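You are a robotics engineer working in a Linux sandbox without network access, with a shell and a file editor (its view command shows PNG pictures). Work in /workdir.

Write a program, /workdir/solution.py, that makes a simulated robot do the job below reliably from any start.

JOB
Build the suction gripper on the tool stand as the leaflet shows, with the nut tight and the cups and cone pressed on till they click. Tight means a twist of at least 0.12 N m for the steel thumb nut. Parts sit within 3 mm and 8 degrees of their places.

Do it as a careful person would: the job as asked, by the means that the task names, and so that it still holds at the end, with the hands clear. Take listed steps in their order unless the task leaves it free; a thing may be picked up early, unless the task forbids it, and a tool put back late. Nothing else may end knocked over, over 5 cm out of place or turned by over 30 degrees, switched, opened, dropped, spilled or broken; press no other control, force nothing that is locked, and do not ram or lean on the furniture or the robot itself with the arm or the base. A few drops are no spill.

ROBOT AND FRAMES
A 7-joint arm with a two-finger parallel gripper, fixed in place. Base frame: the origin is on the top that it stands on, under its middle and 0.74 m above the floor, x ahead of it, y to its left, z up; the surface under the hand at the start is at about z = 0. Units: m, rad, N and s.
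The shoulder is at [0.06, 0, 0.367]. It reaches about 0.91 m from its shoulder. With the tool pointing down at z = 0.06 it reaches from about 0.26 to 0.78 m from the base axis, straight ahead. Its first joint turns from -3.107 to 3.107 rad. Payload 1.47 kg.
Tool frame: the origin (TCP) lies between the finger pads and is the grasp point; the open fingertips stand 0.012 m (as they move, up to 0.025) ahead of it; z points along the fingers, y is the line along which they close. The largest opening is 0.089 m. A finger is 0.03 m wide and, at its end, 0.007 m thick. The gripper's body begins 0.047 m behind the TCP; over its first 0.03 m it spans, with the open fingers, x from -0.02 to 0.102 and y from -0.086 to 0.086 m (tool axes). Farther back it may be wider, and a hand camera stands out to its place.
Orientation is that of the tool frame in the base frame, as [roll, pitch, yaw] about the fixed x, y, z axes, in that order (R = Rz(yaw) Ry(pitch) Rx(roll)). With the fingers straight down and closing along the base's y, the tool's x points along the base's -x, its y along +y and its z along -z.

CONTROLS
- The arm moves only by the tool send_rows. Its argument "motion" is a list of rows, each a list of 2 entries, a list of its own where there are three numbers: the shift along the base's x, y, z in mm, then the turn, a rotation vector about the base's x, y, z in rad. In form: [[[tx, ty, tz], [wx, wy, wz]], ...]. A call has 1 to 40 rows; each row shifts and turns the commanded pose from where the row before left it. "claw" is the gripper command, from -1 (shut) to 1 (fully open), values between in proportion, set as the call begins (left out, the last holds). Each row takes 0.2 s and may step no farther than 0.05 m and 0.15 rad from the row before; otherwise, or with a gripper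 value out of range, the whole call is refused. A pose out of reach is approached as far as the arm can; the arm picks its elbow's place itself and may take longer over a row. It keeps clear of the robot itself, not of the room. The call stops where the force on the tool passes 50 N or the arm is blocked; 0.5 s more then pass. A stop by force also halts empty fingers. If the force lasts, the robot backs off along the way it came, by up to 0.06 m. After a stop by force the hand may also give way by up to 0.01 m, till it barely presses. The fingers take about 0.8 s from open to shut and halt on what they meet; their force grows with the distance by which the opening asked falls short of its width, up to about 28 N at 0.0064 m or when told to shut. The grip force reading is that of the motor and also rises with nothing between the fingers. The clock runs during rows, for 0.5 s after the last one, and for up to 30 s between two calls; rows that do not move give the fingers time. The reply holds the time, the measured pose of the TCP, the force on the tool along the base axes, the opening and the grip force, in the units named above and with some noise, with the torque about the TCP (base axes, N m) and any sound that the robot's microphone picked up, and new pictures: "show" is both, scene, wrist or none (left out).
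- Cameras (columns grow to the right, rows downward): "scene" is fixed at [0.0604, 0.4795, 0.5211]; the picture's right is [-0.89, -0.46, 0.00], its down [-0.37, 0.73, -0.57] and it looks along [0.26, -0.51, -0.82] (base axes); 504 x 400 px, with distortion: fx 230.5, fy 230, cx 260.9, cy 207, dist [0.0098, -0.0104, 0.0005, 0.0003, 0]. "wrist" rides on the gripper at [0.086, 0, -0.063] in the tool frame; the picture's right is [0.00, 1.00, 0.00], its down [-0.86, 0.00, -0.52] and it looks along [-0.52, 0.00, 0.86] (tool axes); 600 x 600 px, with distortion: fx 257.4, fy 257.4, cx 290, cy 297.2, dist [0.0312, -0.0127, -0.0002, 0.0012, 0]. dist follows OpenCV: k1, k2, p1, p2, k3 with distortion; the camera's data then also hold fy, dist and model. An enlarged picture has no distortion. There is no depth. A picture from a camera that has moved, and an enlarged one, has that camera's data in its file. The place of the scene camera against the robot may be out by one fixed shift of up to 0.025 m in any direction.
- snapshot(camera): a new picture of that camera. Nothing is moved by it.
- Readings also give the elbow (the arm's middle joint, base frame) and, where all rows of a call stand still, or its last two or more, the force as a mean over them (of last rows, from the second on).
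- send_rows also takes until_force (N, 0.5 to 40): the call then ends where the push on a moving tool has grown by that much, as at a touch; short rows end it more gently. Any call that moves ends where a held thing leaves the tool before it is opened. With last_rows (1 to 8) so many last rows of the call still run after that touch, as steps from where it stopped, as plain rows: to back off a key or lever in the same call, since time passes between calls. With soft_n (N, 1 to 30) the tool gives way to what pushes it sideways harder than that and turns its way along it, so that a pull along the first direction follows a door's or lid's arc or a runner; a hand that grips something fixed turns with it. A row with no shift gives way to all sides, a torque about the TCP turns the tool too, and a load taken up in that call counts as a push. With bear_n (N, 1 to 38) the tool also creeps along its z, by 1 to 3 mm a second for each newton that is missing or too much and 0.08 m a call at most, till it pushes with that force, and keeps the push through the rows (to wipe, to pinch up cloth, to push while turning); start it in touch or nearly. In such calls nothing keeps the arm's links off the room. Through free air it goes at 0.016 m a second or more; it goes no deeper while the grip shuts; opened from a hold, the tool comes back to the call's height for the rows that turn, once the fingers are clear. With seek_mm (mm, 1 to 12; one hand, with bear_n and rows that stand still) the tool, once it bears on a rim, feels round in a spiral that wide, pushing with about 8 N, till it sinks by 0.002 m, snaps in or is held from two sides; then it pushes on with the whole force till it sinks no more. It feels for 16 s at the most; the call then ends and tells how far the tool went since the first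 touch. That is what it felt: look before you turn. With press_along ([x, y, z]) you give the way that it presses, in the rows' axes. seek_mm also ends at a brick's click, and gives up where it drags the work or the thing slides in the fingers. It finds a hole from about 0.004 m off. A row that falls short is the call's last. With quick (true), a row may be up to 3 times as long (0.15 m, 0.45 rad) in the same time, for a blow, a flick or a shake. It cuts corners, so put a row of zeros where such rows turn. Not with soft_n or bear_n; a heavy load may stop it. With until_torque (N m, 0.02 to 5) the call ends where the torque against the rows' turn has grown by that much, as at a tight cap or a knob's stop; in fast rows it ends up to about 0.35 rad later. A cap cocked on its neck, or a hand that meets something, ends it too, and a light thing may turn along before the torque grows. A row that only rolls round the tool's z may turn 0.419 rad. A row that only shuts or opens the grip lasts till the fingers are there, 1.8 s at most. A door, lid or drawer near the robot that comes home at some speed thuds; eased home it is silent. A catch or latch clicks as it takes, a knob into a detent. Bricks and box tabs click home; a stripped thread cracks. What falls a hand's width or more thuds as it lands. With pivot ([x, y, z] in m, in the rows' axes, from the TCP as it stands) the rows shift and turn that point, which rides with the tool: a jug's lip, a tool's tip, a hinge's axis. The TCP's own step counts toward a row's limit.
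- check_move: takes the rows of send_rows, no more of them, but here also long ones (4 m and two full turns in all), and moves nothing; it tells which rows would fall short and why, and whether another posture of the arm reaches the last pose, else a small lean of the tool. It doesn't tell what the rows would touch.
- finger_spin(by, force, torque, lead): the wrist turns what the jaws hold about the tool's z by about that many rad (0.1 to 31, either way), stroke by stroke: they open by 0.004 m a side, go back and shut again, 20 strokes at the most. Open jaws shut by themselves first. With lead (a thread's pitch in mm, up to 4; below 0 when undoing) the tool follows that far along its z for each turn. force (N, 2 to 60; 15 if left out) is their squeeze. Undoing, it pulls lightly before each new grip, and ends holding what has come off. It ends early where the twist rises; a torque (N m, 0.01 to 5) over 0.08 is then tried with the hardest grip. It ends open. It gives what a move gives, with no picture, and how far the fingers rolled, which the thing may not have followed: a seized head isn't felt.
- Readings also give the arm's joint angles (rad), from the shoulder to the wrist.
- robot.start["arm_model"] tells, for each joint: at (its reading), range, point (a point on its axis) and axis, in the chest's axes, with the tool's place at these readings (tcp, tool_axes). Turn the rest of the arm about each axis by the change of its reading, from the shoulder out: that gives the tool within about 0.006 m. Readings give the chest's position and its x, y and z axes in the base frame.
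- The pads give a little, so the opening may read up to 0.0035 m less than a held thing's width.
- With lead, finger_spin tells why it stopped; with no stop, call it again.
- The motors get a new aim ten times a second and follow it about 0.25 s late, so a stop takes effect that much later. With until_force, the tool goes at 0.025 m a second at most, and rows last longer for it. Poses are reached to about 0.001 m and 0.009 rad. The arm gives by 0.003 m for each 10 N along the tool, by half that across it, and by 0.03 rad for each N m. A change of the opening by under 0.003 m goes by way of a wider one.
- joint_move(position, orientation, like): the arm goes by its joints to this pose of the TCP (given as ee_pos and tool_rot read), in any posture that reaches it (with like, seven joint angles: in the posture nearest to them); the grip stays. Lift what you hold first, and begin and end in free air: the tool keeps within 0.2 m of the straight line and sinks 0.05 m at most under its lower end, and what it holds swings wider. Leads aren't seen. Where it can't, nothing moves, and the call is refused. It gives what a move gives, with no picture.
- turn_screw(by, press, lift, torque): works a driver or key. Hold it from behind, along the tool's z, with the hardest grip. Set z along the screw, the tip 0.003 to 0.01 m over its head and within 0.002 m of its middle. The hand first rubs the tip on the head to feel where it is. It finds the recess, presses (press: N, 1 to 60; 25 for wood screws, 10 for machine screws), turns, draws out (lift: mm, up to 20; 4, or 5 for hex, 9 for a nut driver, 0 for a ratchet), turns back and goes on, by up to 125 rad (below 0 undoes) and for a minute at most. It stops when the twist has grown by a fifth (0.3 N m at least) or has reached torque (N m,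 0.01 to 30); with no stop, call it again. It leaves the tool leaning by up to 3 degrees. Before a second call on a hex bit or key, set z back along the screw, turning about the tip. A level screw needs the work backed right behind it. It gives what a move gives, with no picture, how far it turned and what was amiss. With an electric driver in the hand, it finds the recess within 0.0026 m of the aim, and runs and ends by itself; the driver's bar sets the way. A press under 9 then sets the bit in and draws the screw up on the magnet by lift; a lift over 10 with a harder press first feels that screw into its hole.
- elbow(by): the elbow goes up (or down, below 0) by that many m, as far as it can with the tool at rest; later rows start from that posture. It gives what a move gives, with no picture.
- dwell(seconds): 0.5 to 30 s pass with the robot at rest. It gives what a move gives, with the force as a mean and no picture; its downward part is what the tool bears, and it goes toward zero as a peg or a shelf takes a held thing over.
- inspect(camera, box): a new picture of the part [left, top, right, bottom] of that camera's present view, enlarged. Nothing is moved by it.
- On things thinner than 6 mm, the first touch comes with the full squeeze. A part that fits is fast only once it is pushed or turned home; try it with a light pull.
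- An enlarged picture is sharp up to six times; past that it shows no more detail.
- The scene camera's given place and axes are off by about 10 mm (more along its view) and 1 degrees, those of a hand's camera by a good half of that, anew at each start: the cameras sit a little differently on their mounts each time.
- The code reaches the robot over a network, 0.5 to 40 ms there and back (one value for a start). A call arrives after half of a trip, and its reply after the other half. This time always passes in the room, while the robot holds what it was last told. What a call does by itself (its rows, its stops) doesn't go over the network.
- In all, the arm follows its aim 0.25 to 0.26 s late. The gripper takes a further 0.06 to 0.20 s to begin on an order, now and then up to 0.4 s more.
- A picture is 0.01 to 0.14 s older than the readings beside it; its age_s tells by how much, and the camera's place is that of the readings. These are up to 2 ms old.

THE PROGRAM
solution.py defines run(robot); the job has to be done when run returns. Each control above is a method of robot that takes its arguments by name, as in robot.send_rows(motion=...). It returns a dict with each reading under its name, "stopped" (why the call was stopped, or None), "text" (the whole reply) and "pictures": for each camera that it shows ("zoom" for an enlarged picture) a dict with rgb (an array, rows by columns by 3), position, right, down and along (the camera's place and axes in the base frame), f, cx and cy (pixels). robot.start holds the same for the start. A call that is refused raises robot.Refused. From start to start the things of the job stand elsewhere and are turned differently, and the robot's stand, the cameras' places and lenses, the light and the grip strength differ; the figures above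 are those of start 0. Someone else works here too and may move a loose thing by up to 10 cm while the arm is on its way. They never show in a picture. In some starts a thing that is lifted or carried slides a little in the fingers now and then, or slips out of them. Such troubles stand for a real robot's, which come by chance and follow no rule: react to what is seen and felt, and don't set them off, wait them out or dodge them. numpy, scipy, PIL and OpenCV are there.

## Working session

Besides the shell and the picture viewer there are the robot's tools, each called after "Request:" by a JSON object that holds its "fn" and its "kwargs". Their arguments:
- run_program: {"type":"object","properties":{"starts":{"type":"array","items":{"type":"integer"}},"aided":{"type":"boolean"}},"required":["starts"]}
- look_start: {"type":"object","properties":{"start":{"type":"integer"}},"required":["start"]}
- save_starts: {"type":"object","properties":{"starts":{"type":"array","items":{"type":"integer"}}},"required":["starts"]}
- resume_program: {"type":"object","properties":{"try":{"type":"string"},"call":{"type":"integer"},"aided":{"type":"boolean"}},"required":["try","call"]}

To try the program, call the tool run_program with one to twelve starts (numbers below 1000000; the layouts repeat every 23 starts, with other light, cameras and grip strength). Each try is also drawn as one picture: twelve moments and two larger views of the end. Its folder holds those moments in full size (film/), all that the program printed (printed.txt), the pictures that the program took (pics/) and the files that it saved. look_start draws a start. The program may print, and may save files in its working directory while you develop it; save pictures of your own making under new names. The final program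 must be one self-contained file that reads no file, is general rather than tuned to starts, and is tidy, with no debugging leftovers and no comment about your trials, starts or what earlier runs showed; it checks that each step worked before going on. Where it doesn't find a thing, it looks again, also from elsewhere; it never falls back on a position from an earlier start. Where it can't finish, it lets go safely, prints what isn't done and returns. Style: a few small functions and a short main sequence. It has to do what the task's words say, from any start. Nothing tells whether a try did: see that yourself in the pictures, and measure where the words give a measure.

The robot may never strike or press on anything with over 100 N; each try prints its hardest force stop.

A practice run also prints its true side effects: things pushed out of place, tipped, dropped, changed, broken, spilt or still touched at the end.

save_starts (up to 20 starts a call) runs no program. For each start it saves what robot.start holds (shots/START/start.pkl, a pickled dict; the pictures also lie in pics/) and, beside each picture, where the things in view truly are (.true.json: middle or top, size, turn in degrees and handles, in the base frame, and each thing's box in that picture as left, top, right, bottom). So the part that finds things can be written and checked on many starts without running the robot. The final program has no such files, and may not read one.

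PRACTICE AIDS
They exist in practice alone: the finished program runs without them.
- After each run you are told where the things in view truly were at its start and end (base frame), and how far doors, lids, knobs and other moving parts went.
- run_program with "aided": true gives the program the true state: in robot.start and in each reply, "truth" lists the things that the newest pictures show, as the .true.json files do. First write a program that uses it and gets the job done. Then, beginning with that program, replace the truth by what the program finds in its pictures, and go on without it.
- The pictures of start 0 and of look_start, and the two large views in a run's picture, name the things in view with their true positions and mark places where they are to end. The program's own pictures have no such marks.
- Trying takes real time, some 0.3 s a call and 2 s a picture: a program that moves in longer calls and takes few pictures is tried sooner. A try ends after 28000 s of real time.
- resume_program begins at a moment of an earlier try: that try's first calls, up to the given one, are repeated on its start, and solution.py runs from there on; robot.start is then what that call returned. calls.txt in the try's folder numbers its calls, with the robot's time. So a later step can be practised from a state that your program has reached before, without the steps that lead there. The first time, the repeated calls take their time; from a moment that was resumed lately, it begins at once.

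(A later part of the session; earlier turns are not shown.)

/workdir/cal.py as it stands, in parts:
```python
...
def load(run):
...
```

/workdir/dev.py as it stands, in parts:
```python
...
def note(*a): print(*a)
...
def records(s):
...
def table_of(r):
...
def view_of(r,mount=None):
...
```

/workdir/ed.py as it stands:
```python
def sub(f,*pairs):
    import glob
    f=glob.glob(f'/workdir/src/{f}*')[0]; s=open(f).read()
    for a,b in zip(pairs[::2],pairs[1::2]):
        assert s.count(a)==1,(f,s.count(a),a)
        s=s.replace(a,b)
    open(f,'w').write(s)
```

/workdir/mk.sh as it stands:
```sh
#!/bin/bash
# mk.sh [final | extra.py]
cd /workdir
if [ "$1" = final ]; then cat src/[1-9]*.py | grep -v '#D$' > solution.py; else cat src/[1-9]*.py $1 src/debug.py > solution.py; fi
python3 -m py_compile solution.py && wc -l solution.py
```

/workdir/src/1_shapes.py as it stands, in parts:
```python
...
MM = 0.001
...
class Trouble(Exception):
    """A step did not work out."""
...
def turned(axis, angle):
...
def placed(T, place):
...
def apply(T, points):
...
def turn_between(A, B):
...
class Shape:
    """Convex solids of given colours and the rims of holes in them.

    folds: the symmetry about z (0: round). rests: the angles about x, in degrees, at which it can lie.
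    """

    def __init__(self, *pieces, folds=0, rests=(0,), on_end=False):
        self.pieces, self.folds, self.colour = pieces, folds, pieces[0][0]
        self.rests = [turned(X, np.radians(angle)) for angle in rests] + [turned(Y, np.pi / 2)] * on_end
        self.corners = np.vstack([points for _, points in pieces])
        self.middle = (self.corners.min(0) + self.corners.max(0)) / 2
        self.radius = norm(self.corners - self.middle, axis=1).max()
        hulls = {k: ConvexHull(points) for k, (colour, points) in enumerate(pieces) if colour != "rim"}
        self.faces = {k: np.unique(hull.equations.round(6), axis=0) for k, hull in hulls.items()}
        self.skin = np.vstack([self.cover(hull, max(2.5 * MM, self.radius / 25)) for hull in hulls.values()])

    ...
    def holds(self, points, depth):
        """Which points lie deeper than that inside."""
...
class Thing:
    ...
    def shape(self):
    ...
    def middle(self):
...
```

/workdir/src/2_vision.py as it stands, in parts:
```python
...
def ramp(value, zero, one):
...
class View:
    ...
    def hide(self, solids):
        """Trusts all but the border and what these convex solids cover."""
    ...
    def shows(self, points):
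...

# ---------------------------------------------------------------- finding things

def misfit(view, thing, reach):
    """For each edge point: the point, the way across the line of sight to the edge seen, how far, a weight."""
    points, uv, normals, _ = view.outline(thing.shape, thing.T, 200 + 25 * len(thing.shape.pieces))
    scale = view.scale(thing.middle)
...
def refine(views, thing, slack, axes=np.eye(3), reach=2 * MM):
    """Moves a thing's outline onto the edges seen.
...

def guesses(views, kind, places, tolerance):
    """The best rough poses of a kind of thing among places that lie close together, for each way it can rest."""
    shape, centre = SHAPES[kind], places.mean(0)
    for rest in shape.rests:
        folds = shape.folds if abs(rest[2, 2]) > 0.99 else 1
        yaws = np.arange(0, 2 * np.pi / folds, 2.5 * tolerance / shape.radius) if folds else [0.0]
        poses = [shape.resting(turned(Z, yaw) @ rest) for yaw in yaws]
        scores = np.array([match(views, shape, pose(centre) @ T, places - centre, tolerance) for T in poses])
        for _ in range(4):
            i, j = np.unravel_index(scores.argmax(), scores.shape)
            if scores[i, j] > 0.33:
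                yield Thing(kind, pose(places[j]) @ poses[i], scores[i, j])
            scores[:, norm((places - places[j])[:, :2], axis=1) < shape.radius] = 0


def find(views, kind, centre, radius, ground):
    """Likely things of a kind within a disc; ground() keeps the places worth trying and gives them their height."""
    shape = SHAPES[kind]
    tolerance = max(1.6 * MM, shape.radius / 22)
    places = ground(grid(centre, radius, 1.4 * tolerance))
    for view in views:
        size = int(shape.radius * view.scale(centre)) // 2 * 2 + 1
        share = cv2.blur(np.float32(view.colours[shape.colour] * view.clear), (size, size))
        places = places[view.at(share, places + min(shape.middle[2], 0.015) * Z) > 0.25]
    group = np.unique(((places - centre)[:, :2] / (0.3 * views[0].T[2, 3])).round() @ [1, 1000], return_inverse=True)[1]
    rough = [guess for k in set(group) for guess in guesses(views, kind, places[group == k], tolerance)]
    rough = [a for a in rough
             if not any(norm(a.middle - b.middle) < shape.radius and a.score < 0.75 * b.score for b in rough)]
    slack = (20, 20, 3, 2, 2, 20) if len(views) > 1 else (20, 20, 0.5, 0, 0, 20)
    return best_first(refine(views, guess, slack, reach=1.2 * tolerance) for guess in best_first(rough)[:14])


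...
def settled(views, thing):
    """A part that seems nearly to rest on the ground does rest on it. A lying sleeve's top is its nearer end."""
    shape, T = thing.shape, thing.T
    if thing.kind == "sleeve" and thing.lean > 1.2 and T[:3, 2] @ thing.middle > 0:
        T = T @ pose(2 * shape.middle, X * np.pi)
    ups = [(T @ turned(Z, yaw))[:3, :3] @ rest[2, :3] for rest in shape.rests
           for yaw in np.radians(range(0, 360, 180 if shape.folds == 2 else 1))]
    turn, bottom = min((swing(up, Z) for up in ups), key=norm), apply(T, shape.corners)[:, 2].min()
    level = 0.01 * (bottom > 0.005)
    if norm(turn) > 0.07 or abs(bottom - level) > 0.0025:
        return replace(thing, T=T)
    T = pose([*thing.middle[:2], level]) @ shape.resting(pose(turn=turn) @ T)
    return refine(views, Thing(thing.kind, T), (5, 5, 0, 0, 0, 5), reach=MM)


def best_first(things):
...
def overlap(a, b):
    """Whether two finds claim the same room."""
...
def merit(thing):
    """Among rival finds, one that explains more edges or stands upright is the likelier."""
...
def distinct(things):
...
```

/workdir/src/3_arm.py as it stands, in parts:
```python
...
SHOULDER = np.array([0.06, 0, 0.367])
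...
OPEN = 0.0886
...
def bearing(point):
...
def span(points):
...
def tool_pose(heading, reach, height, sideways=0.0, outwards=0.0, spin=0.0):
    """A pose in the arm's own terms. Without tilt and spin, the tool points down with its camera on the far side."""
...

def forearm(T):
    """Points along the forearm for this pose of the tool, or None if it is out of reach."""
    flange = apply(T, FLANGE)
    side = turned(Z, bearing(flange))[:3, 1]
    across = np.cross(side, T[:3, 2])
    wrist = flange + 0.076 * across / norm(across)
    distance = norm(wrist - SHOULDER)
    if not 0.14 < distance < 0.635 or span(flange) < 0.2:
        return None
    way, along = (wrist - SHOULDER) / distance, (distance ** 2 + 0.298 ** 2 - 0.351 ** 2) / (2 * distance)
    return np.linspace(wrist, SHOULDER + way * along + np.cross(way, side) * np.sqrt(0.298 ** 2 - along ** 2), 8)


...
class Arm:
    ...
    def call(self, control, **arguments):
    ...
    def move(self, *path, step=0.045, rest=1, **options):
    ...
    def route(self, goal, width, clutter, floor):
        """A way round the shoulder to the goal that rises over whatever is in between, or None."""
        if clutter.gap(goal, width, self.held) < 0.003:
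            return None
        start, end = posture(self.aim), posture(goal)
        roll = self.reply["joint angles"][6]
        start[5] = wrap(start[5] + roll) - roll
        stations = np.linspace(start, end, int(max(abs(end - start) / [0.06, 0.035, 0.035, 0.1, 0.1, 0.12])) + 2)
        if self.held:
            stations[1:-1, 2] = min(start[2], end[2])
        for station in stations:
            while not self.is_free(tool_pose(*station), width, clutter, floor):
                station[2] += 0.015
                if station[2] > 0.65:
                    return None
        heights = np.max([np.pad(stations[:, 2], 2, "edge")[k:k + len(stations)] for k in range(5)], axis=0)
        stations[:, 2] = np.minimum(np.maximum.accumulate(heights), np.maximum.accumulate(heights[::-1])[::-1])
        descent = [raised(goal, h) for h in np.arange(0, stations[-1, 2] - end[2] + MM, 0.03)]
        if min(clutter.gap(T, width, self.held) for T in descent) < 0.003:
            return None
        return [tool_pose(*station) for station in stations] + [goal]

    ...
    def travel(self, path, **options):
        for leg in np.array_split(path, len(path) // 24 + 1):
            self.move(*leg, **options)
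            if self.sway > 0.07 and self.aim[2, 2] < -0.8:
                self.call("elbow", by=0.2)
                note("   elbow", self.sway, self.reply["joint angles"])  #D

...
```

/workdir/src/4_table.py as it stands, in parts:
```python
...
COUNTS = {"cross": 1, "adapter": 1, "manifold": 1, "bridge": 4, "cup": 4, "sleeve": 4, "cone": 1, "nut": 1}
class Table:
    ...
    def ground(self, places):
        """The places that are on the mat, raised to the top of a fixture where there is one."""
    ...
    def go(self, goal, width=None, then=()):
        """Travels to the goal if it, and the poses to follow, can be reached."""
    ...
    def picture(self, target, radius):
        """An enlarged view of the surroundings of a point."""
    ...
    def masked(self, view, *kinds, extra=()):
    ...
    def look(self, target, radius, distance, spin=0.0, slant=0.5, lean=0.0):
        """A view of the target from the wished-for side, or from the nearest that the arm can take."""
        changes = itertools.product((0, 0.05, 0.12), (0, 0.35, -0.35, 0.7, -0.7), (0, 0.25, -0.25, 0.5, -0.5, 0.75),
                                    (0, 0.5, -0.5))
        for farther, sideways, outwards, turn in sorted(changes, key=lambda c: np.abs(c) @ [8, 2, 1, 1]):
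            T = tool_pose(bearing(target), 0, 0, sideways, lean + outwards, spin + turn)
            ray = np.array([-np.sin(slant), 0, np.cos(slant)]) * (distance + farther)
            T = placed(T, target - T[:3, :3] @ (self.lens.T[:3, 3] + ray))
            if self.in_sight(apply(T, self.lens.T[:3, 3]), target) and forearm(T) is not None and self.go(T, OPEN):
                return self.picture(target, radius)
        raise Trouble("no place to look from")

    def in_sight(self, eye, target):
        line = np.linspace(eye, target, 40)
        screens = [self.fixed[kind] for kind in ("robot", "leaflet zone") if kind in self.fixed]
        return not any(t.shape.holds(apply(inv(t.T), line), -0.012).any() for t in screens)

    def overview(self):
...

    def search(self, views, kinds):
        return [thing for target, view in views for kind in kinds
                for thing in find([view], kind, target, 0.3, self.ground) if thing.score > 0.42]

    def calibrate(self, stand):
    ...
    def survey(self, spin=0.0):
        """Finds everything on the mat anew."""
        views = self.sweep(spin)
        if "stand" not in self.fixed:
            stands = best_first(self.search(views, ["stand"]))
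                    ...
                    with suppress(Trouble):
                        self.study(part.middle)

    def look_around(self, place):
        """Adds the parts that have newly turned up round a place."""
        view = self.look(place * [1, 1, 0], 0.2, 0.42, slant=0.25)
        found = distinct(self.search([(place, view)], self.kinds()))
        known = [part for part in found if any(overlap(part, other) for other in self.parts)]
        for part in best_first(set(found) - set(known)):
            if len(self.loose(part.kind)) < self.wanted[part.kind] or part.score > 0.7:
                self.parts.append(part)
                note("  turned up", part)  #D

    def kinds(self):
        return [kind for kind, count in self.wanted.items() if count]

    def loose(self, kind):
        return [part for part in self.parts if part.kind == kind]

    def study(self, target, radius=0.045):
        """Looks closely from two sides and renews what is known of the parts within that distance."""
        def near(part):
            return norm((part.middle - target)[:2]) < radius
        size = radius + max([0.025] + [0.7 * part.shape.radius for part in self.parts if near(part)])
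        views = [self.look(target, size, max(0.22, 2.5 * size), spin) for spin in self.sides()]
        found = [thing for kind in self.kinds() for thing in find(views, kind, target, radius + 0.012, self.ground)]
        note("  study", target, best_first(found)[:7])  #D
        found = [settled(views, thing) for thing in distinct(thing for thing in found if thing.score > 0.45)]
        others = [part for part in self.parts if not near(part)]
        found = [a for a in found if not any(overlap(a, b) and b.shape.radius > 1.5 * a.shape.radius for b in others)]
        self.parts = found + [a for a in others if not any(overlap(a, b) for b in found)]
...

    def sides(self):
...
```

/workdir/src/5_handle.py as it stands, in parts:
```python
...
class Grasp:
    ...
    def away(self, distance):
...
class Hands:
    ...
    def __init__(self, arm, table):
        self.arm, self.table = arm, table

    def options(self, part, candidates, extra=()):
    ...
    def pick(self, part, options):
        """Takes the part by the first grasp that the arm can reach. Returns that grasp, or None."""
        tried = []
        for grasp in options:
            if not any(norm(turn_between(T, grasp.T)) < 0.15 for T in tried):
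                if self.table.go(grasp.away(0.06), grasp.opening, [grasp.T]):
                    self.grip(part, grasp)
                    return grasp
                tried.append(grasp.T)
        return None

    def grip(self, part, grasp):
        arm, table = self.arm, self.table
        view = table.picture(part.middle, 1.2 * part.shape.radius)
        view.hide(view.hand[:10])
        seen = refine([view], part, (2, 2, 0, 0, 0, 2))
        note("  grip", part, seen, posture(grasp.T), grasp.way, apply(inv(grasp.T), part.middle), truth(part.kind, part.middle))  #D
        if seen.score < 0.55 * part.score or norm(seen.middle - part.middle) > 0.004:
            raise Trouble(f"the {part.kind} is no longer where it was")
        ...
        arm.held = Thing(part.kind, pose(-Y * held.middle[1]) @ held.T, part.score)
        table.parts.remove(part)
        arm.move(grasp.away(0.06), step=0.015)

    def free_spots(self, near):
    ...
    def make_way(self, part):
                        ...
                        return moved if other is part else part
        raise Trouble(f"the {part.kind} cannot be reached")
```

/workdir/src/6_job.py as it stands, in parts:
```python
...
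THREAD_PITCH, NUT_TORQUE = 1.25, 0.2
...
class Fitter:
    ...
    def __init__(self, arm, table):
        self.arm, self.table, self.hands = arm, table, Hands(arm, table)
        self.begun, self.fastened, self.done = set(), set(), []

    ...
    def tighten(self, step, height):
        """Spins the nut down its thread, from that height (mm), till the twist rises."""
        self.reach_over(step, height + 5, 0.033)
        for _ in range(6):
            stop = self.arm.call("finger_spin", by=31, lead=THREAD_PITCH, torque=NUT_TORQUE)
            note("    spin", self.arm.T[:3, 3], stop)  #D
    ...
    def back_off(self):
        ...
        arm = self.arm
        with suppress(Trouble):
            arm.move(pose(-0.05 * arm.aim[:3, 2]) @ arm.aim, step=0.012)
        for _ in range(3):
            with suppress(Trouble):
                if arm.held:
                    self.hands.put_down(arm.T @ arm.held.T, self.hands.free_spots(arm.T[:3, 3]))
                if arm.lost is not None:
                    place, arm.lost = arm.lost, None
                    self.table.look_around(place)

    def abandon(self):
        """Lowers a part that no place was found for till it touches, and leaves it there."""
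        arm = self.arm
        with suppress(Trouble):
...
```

View /workdir/view/a.png

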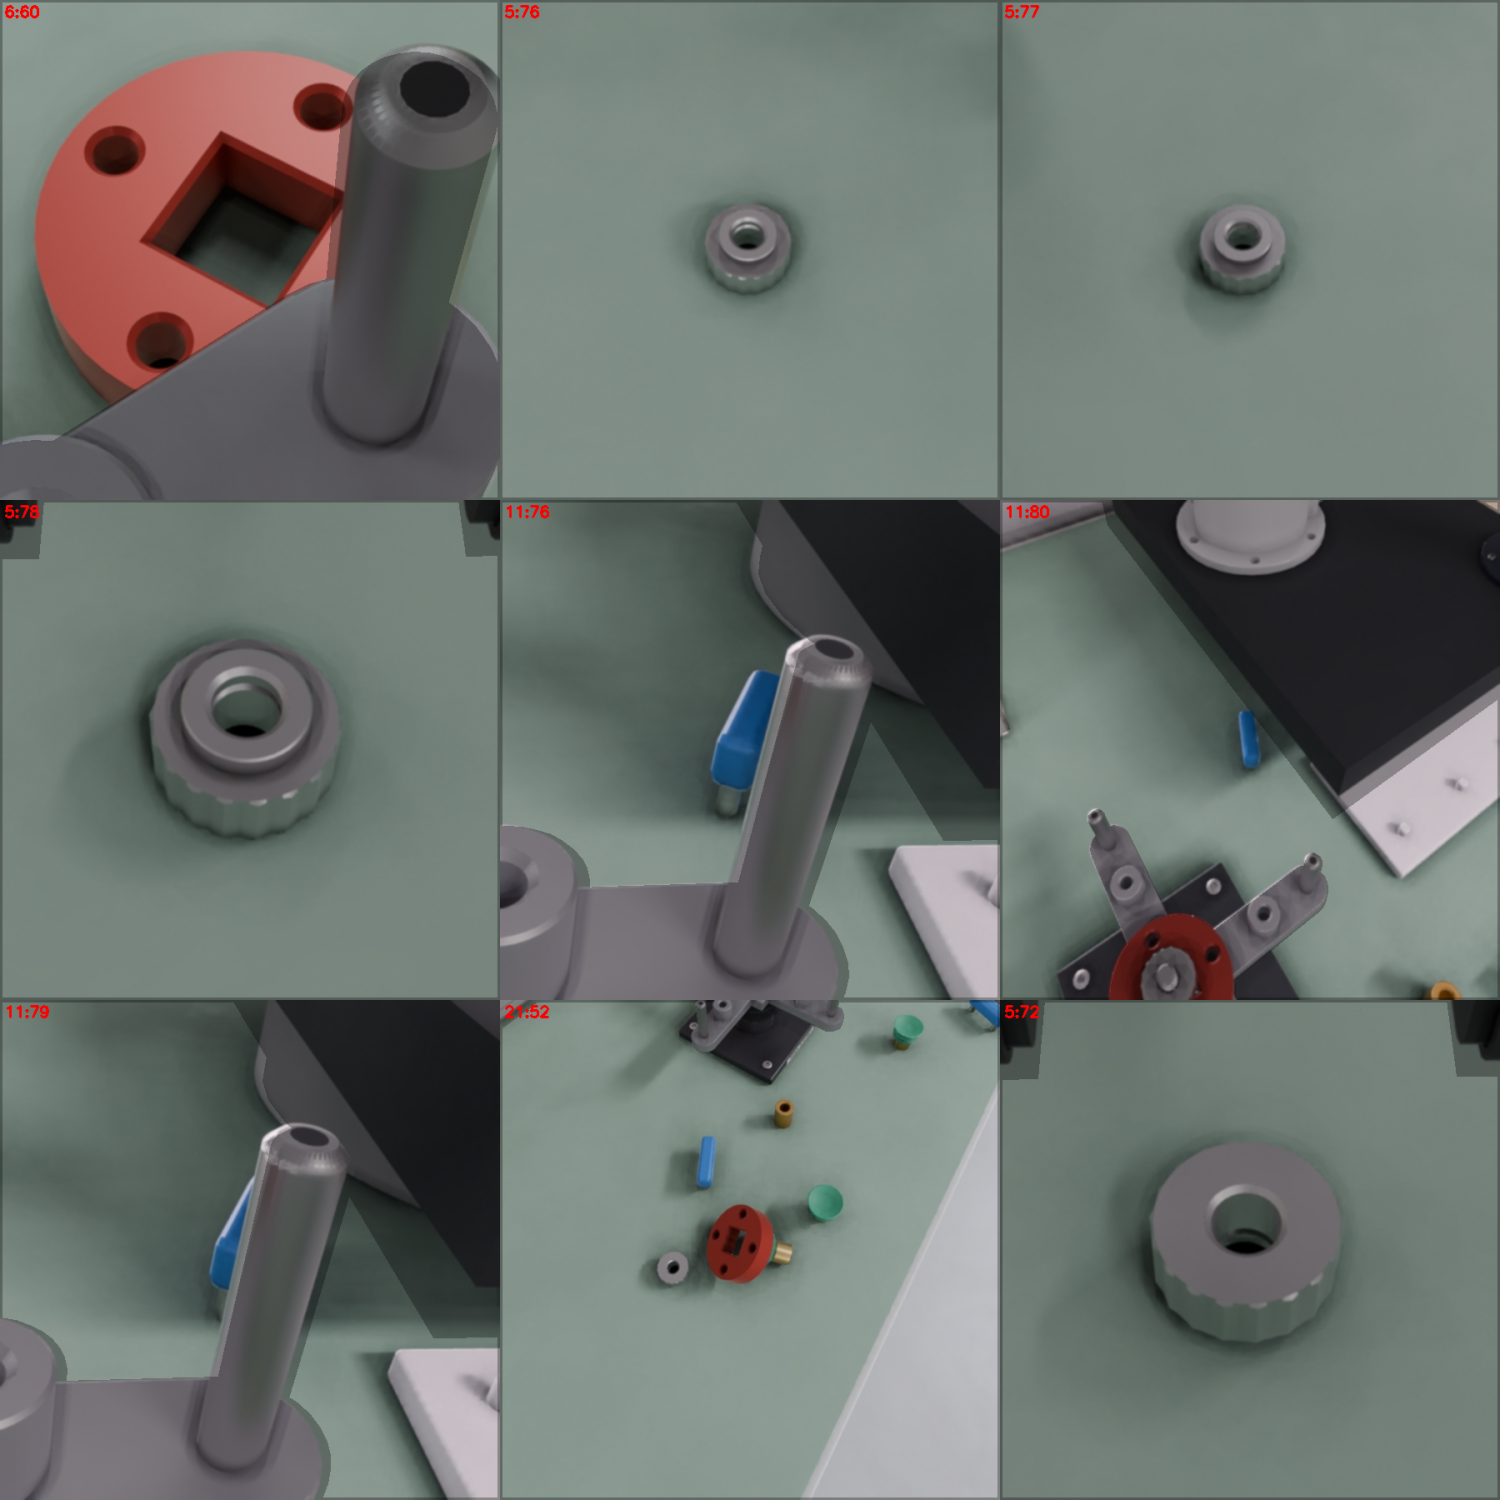

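```bash
cd /workdir && python3 - <<'E'
from ed import sub
# vision
sub('1','''        self.corners = np.vstack''','''        self.leans = [turned(X, np.radians(angle)) @ turned(Z, np.radians(roll)) for angle in range(18, max(rests) + 46, 18)
                      for roll in (range(0, 360 // folds, 18) if folds else [0]) if angle < 180]
        self.corners = np.vstack''',
'at which it can lie.\n','at which it can lie.\n    leans: all the ways that it may be turned when propped on something.\n')
sub('2','def guesses(views, kind, places, tolerance):','def guesses(views, kind, rests, places, tolerance):',
'    for rest in shape.rests:\n        folds','    for rest in rests:\n        folds',
'def find(views, kind, centre, radius, ground):','def find(views, kind, centre, radius, ground, propped=False):',
'''    tolerance = max(1.6 * MM, shape.radius / 22)
''','''    rests, tolerance = (shape.leans, shape.radius / 9) if propped else (shape.rests, max(1.6 * MM, shape.radius / 22))
''','guesses(views, kind, places[group == k], tolerance)','guesses(views, kind, rests, places[group == k], tolerance)',
'''    slack = (20, 20, 3, 2, 2, 20) if len(views) > 1 else (20, 20, 0.5, 0, 0, 20)
''','''    slack = FREE if propped else (20, 20, 3, 2, 2, 20) if len(views) > 1 else (20, 20, 0.5, 0, 0, 20)
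''',
'''# ---------------------------------------------------------------- finding things
''','''# ---------------------------------------------------------------- finding things

FREE = 20, 20, 5, 20, 20, 20

''',
'''    if norm(turn) > 0.07 or abs(bottom - level) > 0.0025:''','''    if bottom > -0.0025 and (norm(turn) > 0.07 or abs(bottom - level) > 0.0025):''',
'''"""A part that seems nearly to rest on the ground does rest on it. A lying sleeve's top is its nearer end."""''',
'''"""Sets a part on the ground if it nearly rests on it or is sunk in it. A lying sleeve's top is its nearer end."""''')
# arm
sub('3','''    return np.linspace(wrist, SHOULDER + way * along + np.cross(way, side) * np.sqrt(0.298 ** 2 - along ** 2), 8)
''','''    elbow = way * along + np.cross(way, side) * np.sqrt(0.298 ** 2 - along ** 2)
    return np.linspace(wrist, SHOULDER + elbow, 8) if elbow @ np.cross(Z, side) < behind else None
''','''def forearm(T):
    """Points along the forearm for this pose of the tool, or None if it is out of reach."""''','''def forearm(T, behind=0.17):
    """Points along the forearm for this pose of the tool; None if out of reach or the elbow is too far behind."""''',
'''            stations[1:-1, 2] = min(start[2], end[2])
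''','''            line = np.linspace(self.aim[:3, 3], goal[:3, 3], len(stations))
            stations[:, 0], stations[:, 1] = bearing(line.T), np.maximum(span(line), stations[:, 1].clip(0, 0.28))
            stations[1:-1, 2] = min(start[2], end[2])
''',
'''        """A way round the shoulder to the goal that rises over whatever is in between, or None."""''',
'''        """A way round the shoulder to the goal, rising over what is in between, or None. Parts go straight and low."""''',
'''        for leg in np.array_split(path, len(path) // 24 + 1):
            self.move(*leg, **options)
''','''        """Follows a path and keeps the elbow up, checking it more often where it stands behind the shoulder."""
        leg_length = 5 if any(forearm(T, 0.09) is None for T in path) else 24
        for leg in np.array_split(path, len(path) // leg_length + 1):
            self.move(*leg, step=0.022 if self.held else 0.045, **options)
''')
# table
sub('4','''                                    (0, 0.5, -0.5))
        for farther, sideways, outwards, turn in sorted(changes, key=lambda c: np.abs(c) @ [8, 2, 1, 1]):
            T = tool_pose(bearing(target), 0, 0, sideways, lean + outwards, spin + turn)
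            ray = np.array([-np.sin(slant), 0, np.cos(slant)]) * (distance + farther)
            T = placed(T, target - T[:3, :3] @ (self.lens.T[:3, 3] + ray))
            if self.in_sight(apply(T, self.lens.T[:3, 3]), target) and forearm(T) is not None and self.go(T, OPEN):
                return self.picture(target, radius)
        raise Trouble("no place to look from")

    def in_sight(self, eye, target):
        line = np.linspace(eye, target, 40)
        screens = [self.fixed[kind] for kind in ("robot", "leaflet zone") if kind in self.fixed]
        return not any(t.shape.holds(apply(inv(t.T), line), -0.012).any() for t in screens)
''','''                                    (0, 0.5, -0.5, np.sign(spin) * 2.2 - spin))
        poses, eye = [], self.lens.T[:3, 3]
        for farther, sideways, outwards, turn in sorted(changes, key=lambda c: np.abs(c) @ [8, 2, 1, 1]):
            T = tool_pose(bearing(target), 0, 0, sideways, lean + outwards, spin + turn)
            ray = np.array([-np.sin(slant), 0, np.cos(slant)]) * (distance + farther)
            poses.append(placed(T, target - T[:3, :3] @ (eye + ray)))
        screens = ["robot", "leaflet zone"] + ["build"] * bool(target[2] < 0.05)
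        for kinds, T in itertools.product((screens, screens[:2]), poses):
            if forearm(T) is not None and self.in_sight(apply(T, eye), target, kinds) and self.go(T, OPEN):
                return self.picture(target, radius)
        raise Trouble("no place to look from")

    def in_sight(self, eye, target, kinds):
        line, screens = np.linspace(eye, target, 40), [self.fixed[kind] for kind in kinds if kind in self.fixed]
        return not any(t.shape.holds(apply(inv(t.T), line), -0.012).any() for t in screens)
''',
'''                    with suppress(Trouble):
                        self.study(part.middle)

    def look_around(self, place):
        """Adds the parts that have newly turned up round a place."""
        view = self.look(place * [1, 1, 0], 0.2, 0.42, slant=0.25)
        found = distinct(self.search([(place, view)], self.kinds()))
        known = [part for part in found if any(overlap(part, other) for other in self.parts)]
        for part in best_first(set(found) - set(known)):
            if len(self.loose(part.kind)) < self.wanted[part.kind] or part.score > 0.7:
                self.parts.append(part)
                note("  turned up", part)  #D
''','''                    self.study(part.middle)
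        self.add(self.search(views, self.missing(), propped=True), 0.55)

    def look_around(self, place):
        """Adds the parts that have newly turned up round a place, looking from more sides while one is missing."""
        views = []
        for spin in (0, 1.5, -1.5):
            if not views or self.missing():
                views.append((place, self.look(place * [1, 1, 0], 0.2, 0.4, spin, 0.25 + abs(spin) / 4)))
                self.add(self.search(views[-1:], self.kinds()), 0.6)
        self.add(self.search(views, self.missing(), propped=True) + self.search(views, self.missing()), 0.45)

    def add(self, found, least):
        """Takes in new finds: clear ones always, fainter ones down to that score if such a part is missing."""
        for part in distinct(found):
            rivals = [other.kind for other in self.parts if overlap(part, other)]
            is_missed = part.kind in self.missing() and part.kind not in rivals
            if part.score > (least if is_missed else 1 if rivals else 0.7):
                self.parts.append(part)
                note("  turned up", part)  #D

    def missing(self):
        return [kind for kind, count in self.wanted.items() if len(self.loose(kind)) < count]
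''',
'''    def search(self, views, kinds):
        return [thing for target, view in views for kind in kinds
                for thing in find([view], kind, target, 0.3, self.ground) if thing.score > 0.42]
''','''    def search(self, views, kinds, propped=False):
        def unclaimed(places):
            for part in self.parts:
                places = places[(norm((places - part.middle)[:, :2], axis=1) > part.shape.radius) | (part.kind not in kinds)]
            return self.ground(places)
        found = (find([view], kind, target, 0.3, unclaimed if propped else self.ground, propped)
                 for target, view in views for kind in kinds)
        return [thing for thing in itertools.chain(*found) if thing.score > 0.42]
''',
'''        views = [self.look(target, size, max(0.22, 2.5 * size), spin) for spin in self.sides()]
        found = [thing for kind in self.kinds() for thing in find(views, kind, target, radius + 0.012, self.ground)]
        note("  study", target, best_first(found)[:7])  #D
        found = [settled(views, thing) for thing in distinct(thing for thing in found if thing.score > 0.45)]
        others = [part for part in self.parts if not near(part)]
''','''        found, others = [], [part for part in self.parts if not near(part)]
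        with suppress(Trouble):
            views = [self.look(target, size, max(0.22, 2.5 * size), spin) for spin in self.sides()]
            found = [thing for kind in self.kinds() for thing in find(views, kind, target, radius + 0.012, self.ground)]
            found += [refine(views, refine(views, part, FREE, reach=5 * MM), FREE) for part in self.parts if near(part)]
            found = [settled(views, thing) for thing in found if thing.score > 0.45]
            note("  study", target, best_first(found)[:7])  #D
        found = distinct(thing for thing in found if thing.score > 0.45)
''')
sub('5','''        view.hide(view.hand[:10])
        seen = refine([view], part, (2, 2, 0, 0, 0, 2))
''','''        view.hand = view.hand[:10]
        table.masked(view, "robot", *["build"] * bool(part.middle[2] < 0.05))
        in_view = ramp(view.shows(part.skin).mean(), 0.3, 0.9)
        seen = refine([view], part, (2, 2, 0, 0, 0, 2)) if in_view else part
''','0.55 * part.score or','0.55 * part.score * in_view or',
'''        self.arm, self.table = arm, table
''','''        self.arm, self.table, self.failed = arm, table, []
''',
'''        tried = []
        for grasp in options:
            if not any(norm(turn_between(T, grasp.T)) < 0.15 for T in tried):
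                if self.table.go(grasp.away(0.06), grasp.opening, [grasp.T]):
                    self.grip(part, grasp)
                    return grasp
                tried.append(grasp.T)
''','''        for grasp in options:
            if not any(norm((T - grasp.T)[:3, 3]) < 0.02 and norm(turn_between(T, grasp.T)) < 0.15 for T in self.failed):
                self.failed.append(grasp.T)
                if self.table.go(grasp.away(0.06), grasp.opening, [grasp.T]):
                    self.grip(part, grasp)
                    self.failed.clear()
                    self.arm.move(grasp.away(0.06), step=0.015)
                    return grasp
''',
'''        table.parts.remove(part)
        arm.move(grasp.away(0.06), step=0.015)
''','''        table.parts.remove(part)
''',
'''        raise Trouble(f"the {part.kind} cannot be reached")''','''        self.failed.clear()
        raise Trouble(f"the {part.kind} cannot be reached")''')
sub('6','''        for _ in range(6):
            stop = self.arm.call("finger_spin"''','''        if self.spun:
            self.arm.call("finger_spin", by=-2, force=60, lead=-THREAD_PITCH)
        self.spun = True
        for _ in range(6):
            stop = self.arm.call("finger_spin"''',
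'''till the twist rises."""''','''till the twist rises. A retry loosens it first."""''',
'self.begun, self.fastened, self.done = set(), set(), []','self.begun, self.fastened, self.done, self.spun = set(), set(), [], False')
E
./mk.sh; python3 - <<'E'
import pickle
s=pickle.load(open('/workdir/shots/11/start.pkl','rb'))
print([j['range'] for j in s['arm_model']['joints']] if 'joints' in s['arm_model'] else s['arm_model'])
E
cat > t12.py <<'E'
from dev import *
R=records('019_start5'); vs=[view_of(R[k]) for k in (76,77)]; tb=table_of(R[77]); c=np.array([.496,-.173,.007])
f=find(vs,'nut',c,.057,tb.ground); print(f[:4]); f=[settled(vs,t) for t in f if t.score>.45]; print([(t,round(merit(t),3)) for t in f]); print(distinct(f))
vs=[view_of(R[k]) for k in (70,71)]; tb=table_of(R[71]); c=np.array([.5,-.3,.007])
f=find(vs,'nut',c,.057,tb.ground); print(f[:4]); f=[settled(vs,t) for t in f if t.score>.45]; print([(t,round(merit(t),3)) for t in f]); print(distinct(f))
R=records('019_start21'); v=view_of(R[52]); tb=table_of(R[52]); c=np.array([.366,-.46,0])
print([(t['centre'],t['tilt']) for t in R[52]['truth'] if 'manif' in t['name']])
for kind in COUNTS:
    t=time.time(); f=tb.search([(c,v)],[kind],True); print(kind,distinct(f)[:3],round(time.time()-t,1))
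E
python3 t12.py
```

```text
1533 solution.py
{'at': [0.8882, -0.24609, 0.10297, 2.29912, 0.02827, 1.08751, -2.16683], 'range': [[-3.05433, 3.05433], [-2.02458, 2.05949], [-3.05433, 3.05433], [-0.05236, 3.15905], [-3.05433, 3.05433], [-1.65806, 3.10669], [-3.05433, 3.05433]], 'point': [[0.06, 0.0, 0.0], [0.06, 0.0, 0.0], [0.015, -0.0554, 0.2842], [0.0427, -0.0127, 0.2969], [0.2314, 0.2693, 0.2064], [0.2314, 0.2693, 0.2064], [0.274, 0.3322, 0.1094]], 'axis': [[0.0, 0.0, 1.0], [-0.7759, 0.6308, 0.0], [-0.1537, -0.189, 0.9699], [-0.8346, 0.5502, -0.025], [0.497, 0.7328, -0.4647], [-0.8276, 0.5613, -0.0001], [0.0, 0.0, -1.0]], 'slides': [False, False, False, False, False, False, False], 'tcp': [0.274, 0.3322, -0.0404], 'tool_axes': [[-1.0, 0.0, 0.0], [0.0, 1.0, 0.0], [0.0, 0.0, -1.0]]}
[nut(495.7 -172.9 3.4 y-3.9 l0.3 s0.65), nut(495.9 -175.2 10.0 y156.0 l91.0 s0.26)]
[(nut(495.7 -173.0 7.0 y-4.8 l0.0 s0.44), 0.361)]
[nut(495.7 -173.0 7.0 y-4.8 l0.0 s0.44)]
[nut(500.6 -299.3 7.2 y5.5 l0.2 s0.69), nut(500.6 -300.9 12.1 y148.9 l89.9 s0.24)]
[(nut(500.5 -299.3 7.0 y5.0 l0.0 s0.68), 0.568)]
[nut(500.5 -299.3 7.0 y5.0 l0.0 s0.68)]
[([0.361, -0.463, 0.024], 43)]
cross [] 1.5
adapter [] 2.8
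manifold [manifold(360.2 -462.6 21.4 y-76.9 l42.1 s0.89)] 1.8
bridge [] 2.4
cup [cup(384.1 -196.4 18.7 y-5.5 l50.8 s0.70)] 0.4
sleeve [sleeve(390.0 -449.1 8.5 y29.3 l24.5 s0.43)] 0.5
cone [cone(330.4 -347.3 15.4 y24.4 l76.5 s0.69), cone(390.2 -448.6 12.8 y51.2 l14.1 s0.49)] 0.5
nut [nut(305.0 -286.6 11.0 y-90.5 l72.1 s0.53), nut(294.2 -311.0 23.0 y90.5 l108.4 s0.48), nut(206.5 -316.2 23.4 y-89.4 l60.5 s0.54)] 3.7
```

```bash
cd /workdir && ls && wc -l src/*.py && cat mk.sh && cat src/1_shapes.py
```

```text
__pycache__
aid.py
base.py
cal.py
dev.py
ed.py
geo.py
geo0.pkl
geo1.pkl
geo2.py
geo3.py
held.pkl
ins.py
jumps.py
mk.sh
mont.py
pics
runs
shots
show.py
solution.py
src
src_v1
start0
t1.py
t10.py
t11.py
t12.py
t2.py
t3.py
t4.py
t5.py
t6.py
t7.py
t8.py
t9.py
view
vis0.py
x1.py
x2.py
  234 src/1_shapes.py
  302 src/2_vision.py
  230 src/3_arm.py
  226 src/4_table.py
  247 src/5_handle.py
  266 src/6_job.py
   28 src/debug.py
 1533 total
#!/bin/bash
# mk.sh [final | extra.py]
cd /workdir
if [ "$1" = final ]; then cat src/[1-9]*.py | grep -v '#D$' > solution.py; else cat src/[1-9]*.py $1 src/debug.py > solution.py; fi
python3 -m py_compile solution.py && wc -l solution.py
"""Builds the suction gripper on the tool stand, in the order of the leaflet.

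Things are found by fitting their outlines to pictures of the hand camera. Each part is first brought
upright and within easy reach, then picked, lined up with its seat in one picture and fitted by feel.
"""
import itertools
from contextlib import suppress
from dataclasses import dataclass, replace
from functools import lru_cache

import cv2
import numpy as np
from numpy.linalg import inv, norm
from scipy.spatial import ConvexHull, cKDTree
from scipy.spatial.transform import Rotation

MM = 0.001
X, Y, Z = np.eye(3)


class Trouble(Exception):
    """A step did not work out."""


# ---------------------------------------------------------------- poses

def pose(place=(0, 0, 0), turn=(0, 0, 0)):
    T = np.eye(4)
    T[:3, :3], T[:3, 3] = cv2.Rodrigues(np.array(turn, float))[0], place
    return T


def turned(axis, angle):
    return pose(turn=axis * angle)


def placed(T, place):
    return pose(place - T[:3, 3]) @ T


def raised(T, height):
    return pose(Z * height) @ T


def apply(T, points):
    return points @ T[:3, :3].T + T[:3, 3]


def turn_between(A, B):
    return Rotation.from_matrix(B[:3, :3] @ A[:3, :3].T).as_rotvec()


def swing(a, b):
    """The shortest turn that takes the unit vector a to b, as a rotation vector."""
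    axis = np.cross(a, b)
    return axis / (norm(axis) + 1e-12) * np.arctan2(norm(axis), a @ b)


def wrap(angle, period=2 * np.pi):
    return (angle + period / 2) % period - period / 2


def grid(centre, radius, step):
    """Points on the table in a disc."""
    line = np.arange(-(radius // step), radius // step + 1) * step
    points = np.stack(np.meshgrid(line, line, [0.0]), -1).reshape(-1, 3)
    return points[norm(points, axis=1) <= radius] + [centre[0], centre[1], 0]


# ---------------------------------------------------------------- shapes (given in mm)

def lathe(*profile, x=0, y=0):
    """Circles (radius, height) about an upright axis."""
    a = np.linspace(0, 2 * np.pi, 32, endpoint=False)
    return np.vstack([np.c_[x + r * np.cos(a), y + r * np.sin(a), z + 0 * a] for r, z in profile]) * MM


def block(*profile, x=0, y=0):
    """Rectangles (half length, half width, height) about an upright axis."""
    signs = (1, 1), (-1, 1), (-1, -1), (1, -1)
    return np.array([(x + i * a, y + j * b, z) for a, b, z in profile for i, j in signs]) * MM


def rounded(a, b, low, high, radius):
    """A block with rounded edges."""
    ways = np.array([w for w in itertools.product((-1, 0, 1), repeat=3) if any(w)])
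    core = block((a - radius, b - radius, low + radius), (a - radius, b - radius, high - radius))
    points = (core[:, None] + ways / norm(ways, axis=1)[:, None] * radius * MM).reshape(-1, 3)
    return points[ConvexHull(points).vertices]


def around(count, colour, points):
    return [(colour, apply(turned(Z, 2 * np.pi * k / count), points)) for k in range(count)]


def rims(*circles):
    return [("rim", lathe(circle)) for circle in circles]


class Shape:
    """Convex solids of given colours and the rims of holes in them.

    folds: the symmetry about z (0: round). rests: the angles about x, in degrees, at which it can lie.
    leans: all the ways that it may be turned when propped on something.
    """

    def __init__(self, *pieces, folds=0, rests=(0,), on_end=False):
        self.pieces, self.folds, self.colour = pieces, folds, pieces[0][0]
        self.rests = [turned(X, np.radians(angle)) for angle in rests] + [turned(Y, np.pi / 2)] * on_end
        self.leans = [turned(X, np.radians(angle)) @ turned(Z, np.radians(roll)) for angle in range(18, max(rests) + 46, 18)
                      for roll in (range(0, 360 // folds, 18) if folds else [0]) if angle < 180]
        self.corners = np.vstack([points for _, points in pieces])
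        self.middle = (self.corners.min(0) + self.corners.max(0)) / 2
        self.radius = norm(self.corners - self.middle, axis=1).max()
        hulls = {k: ConvexHull(points) for k, (colour, points) in enumerate(pieces) if colour != "rim"}
        self.faces = {k: np.unique(hull.equations.round(6), axis=0) for k, hull in hulls.items()}
        self.skin = np.vstack([self.cover(hull, max(2.5 * MM, self.radius / 25)) for hull in hulls.values()])

    @staticmethod
    def cover(hull, spacing):
        """Points all over a solid's surface."""
        points = [hull.points]
        for a, b, c in hull.points[hull.simplices]:
            n = int(max(norm(b - a), norm(c - a), norm(c - b)) / spacing) + 1
            i, j = np.tril_indices(n + 1)
            points.append(a + np.outer(i / n, b - a) + np.outer(j / n, c - b))
        points = np.vstack(points)
        return points[np.unique((points / spacing).round(), axis=0, return_index=True)[1]]

    def holds(self, points, depth):
        """Which points lie deeper than that inside."""
        return np.any([(points @ F[:, :3].T + F[:, 3]).max(1) < -depth for F in self.faces.values()], axis=0)

    def outline(self, T, count):
        """Visible edges of the shape at T in a camera's frame: points, tangents and the colours inside them."""
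        starts, steps, owner = [], [], []
        for k, (colour, points) in enumerate(self.pieces):
            if colour != "rim":
                C = apply(T, points)
                points = points[cv2.convexHull(np.float32(C[:, :2] / C[:, 2:] / MM), returnPoints=False).ravel()]
            starts.append(points)
            steps.append(np.roll(points, -1, 0) - points)
            owner += [k] * len(points)
        starts, steps = np.vstack(starts), np.vstack(steps)
        lengths = norm(steps, axis=1)
        at = (np.arange(count) + 0.5) / count * lengths.sum()
        edge = np.searchsorted(lengths.cumsum(), at)
        tangents, owner = steps[edge] / lengths[edge, None], np.array(owner)[edge]
        points = starts[edge] + steps[edge] - tangents * (lengths.cumsum()[edge] - at)[:, None]
        colours = np.array([colour for colour, _ in self.pieces])[owner]
        eye, seen = inv(T)[:3, 3], np.ones(count, bool)
        slack = np.where(colours == "rim", 1.1 * MM, -0.1 * MM)[:, None]
        for k, F in self.faces.items():
            near, far = points @ F[:, :3].T + F[:, 3] + slack, F[:, :3] @ eye + F[:, 3]
            cut = near / (near - far + 1e-12)
            enters, leaves = np.where(near > far, cut, 0).max(1).clip(0), np.where(near < far, cut, 1).min(1)
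            seen &= (enters >= leaves) | (owner == k)
        return points[seen], tangents[seen], colours[seen]

    def resting(self, T):
        """The pose, turned as T is, in which it lies on the table with its middle over the origin."""
        x, y, _ = apply(T, self.middle)
        return pose([-x, -y, -apply(T, self.corners)[:, 2].min()]) @ T


ARM = np.vstack([lathe((11, 0), (11, 10), x=x) for x in (-79, 79)])
SHAPES = {
    "leaflet": Shape(("light", np.vstack([block((2, 210, 0)), block((2, 210, 263), x=137)])), folds=1),
    "leaflet zone": Shape(("light", np.vstack([block((120, 225, 0), x=105), block((20, 225, 280), x=140)]))),
    "open fingers": Shape(*[("dark", block((14.25, 3.9, -20), (14.25, 3.9, 11.5), y=y)) for y in (-48.8, 48.8)]),
    "wall": Shape(("light", block((5, 1000, 0), (5, 1000, 1000)))),
    "robot": Shape(("dark", block((145, 173, 63), (145, 173, 102), x=2, y=50)), ("grey", lathe((105, 0), (105, 63))),
                   ("light", lathe((65, 102), (65, 420), x=60)), ("dark", lathe((32, 102), (32, 700), x=-100, y=170))),
    "board": Shape(("light", block((107, 48, 0), (107, 48, 10))),
                   *[("light", lathe((4, 10), (3, 18), x=x, y=y)) for x in (-88, -29, 29, 88) for y in (-27, 27)],
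                   folds=2),
    "rest": Shape(("dark", block((86, 25, 0), (86, 25, 6))),
                  *[("dark", block((a, 25, 6), (a, 25, 17), x=x))
                    for a, x in ((8.7, -77.3), (18, -43.5), (18, 0), (18, 43.5), (8.7, 77.3))], folds=2),
    "stand": Shape(("dark", rounded(54.65, 54.65, 0, 10, 1.2)), ("steel", lathe((20, 10), (20, 33), (19, 34))),
                   ("steel", block((8, 8, 34), (8, 8, 43.5), (6.5, 6.5, 45))),
                   *around(4, "steel", lathe((4.4, 10), (4.4, 12.5), (3.9, 13), x=43, y=43)), folds=4),
    "cross": Shape(("light", block((22, 22, 0), (22, 22, 10))), *around(4, "light", ARM)[:2],
                   *around(4, "steel", lathe((8, 10), (8, 22.5), x=51)),
                   *around(4, "steel", lathe((4, 10), (4, 48.5), (2.5, 50), x=79)),
                   *around(4, "rim", lathe((3.15, 22), x=51)), ("rim", block((9.2, 9.2, 9))), folds=4),
    "adapter": Shape(("dark", lathe((25, 0), (25, 20.9), (23.9, 22))),
                     ("steel", block((9, 9, 22), (9, 9, 42.5), (7.5, 7.5, 44))),
                     ("steel", lathe((4, 44), (4, 69.5), (2.5, 71))), folds=4, rests=(0, 90, 113)),
    "manifold": Shape(("red", lathe((28.1, 0), (28.1, 13))), *rims((28, 13)), ("rim", block((9.25, 9.25, 12))),
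                      ("rim", block((9.25, 9.25, 1))), *around(4, "rim", lathe((3.15, 12), x=21)),
                      folds=4, rests=(0, 90, 180)),
    "bridge": Shape(("blue", rounded(21, 6, 10.9, 26.5, 3.3)),
                    *around(2, "steel", lathe((2, 0), (3, 1), (3, 11), x=15)), folds=2, rests=(0, 90, 180), on_end=True),
    "cup": Shape(("green", lathe((8, 24.9), (14, 28.8), (14, 29.2))),
                 ("green", lathe((8, 19.9), (12.5, 21.9), (12.5, 22.9), (8, 24.9))),
                 ("green", lathe((8, 13), (12, 15.9), (12, 16.9), (8, 18.9))),
                 ("brass", lathe((8, 0), (8, 13))), *rims((4.1, 1)), rests=(0, 81, 180)),
    "sleeve": Shape(("brass", lathe((7.2, 0), (8, 0.7), (8, 25.6), (7.2, 26.3))), *rims((4.25, 25.3), (4.25, 1)),
                    rests=(0, 90)),
    "cone": Shape(("brass", lathe((8, 0), (8, 15.1), (2.1, 26.8))), rests=(0, 90, 117)),
    "nut": Shape(("grey", lathe((11.6, 13.8), (11.5, 14))), ("steel", lathe((11.9, 3.5), (11.9, 12.5), (11.2, 13.6))),
                 ("steel", lathe((7.8, 0), (7.8, 3.5))), *rims((5.15, 14), (5.15, 0)), rests=(0, 90, 180)),
}


@dataclass(eq=False)
class Thing:
    kind: str
    T: np.ndarray
    score: float = 0.0
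    length: float = 0.0

    @property
    def shape(self):
        return SHAPES[self.kind]

    @property
    def middle(self):
        return apply(self.T, self.shape.middle)

    @property
    def skin(self):
        return apply(self.T, self.shape.skin)

    @property
    def solids(self):
        return [apply(self.T, points) for colour, points in self.shape.pieces if colour != "rim"]

    @property
    def lean(self):
        return np.arccos(np.clip(self.T[2, 2], -1, 1))
```

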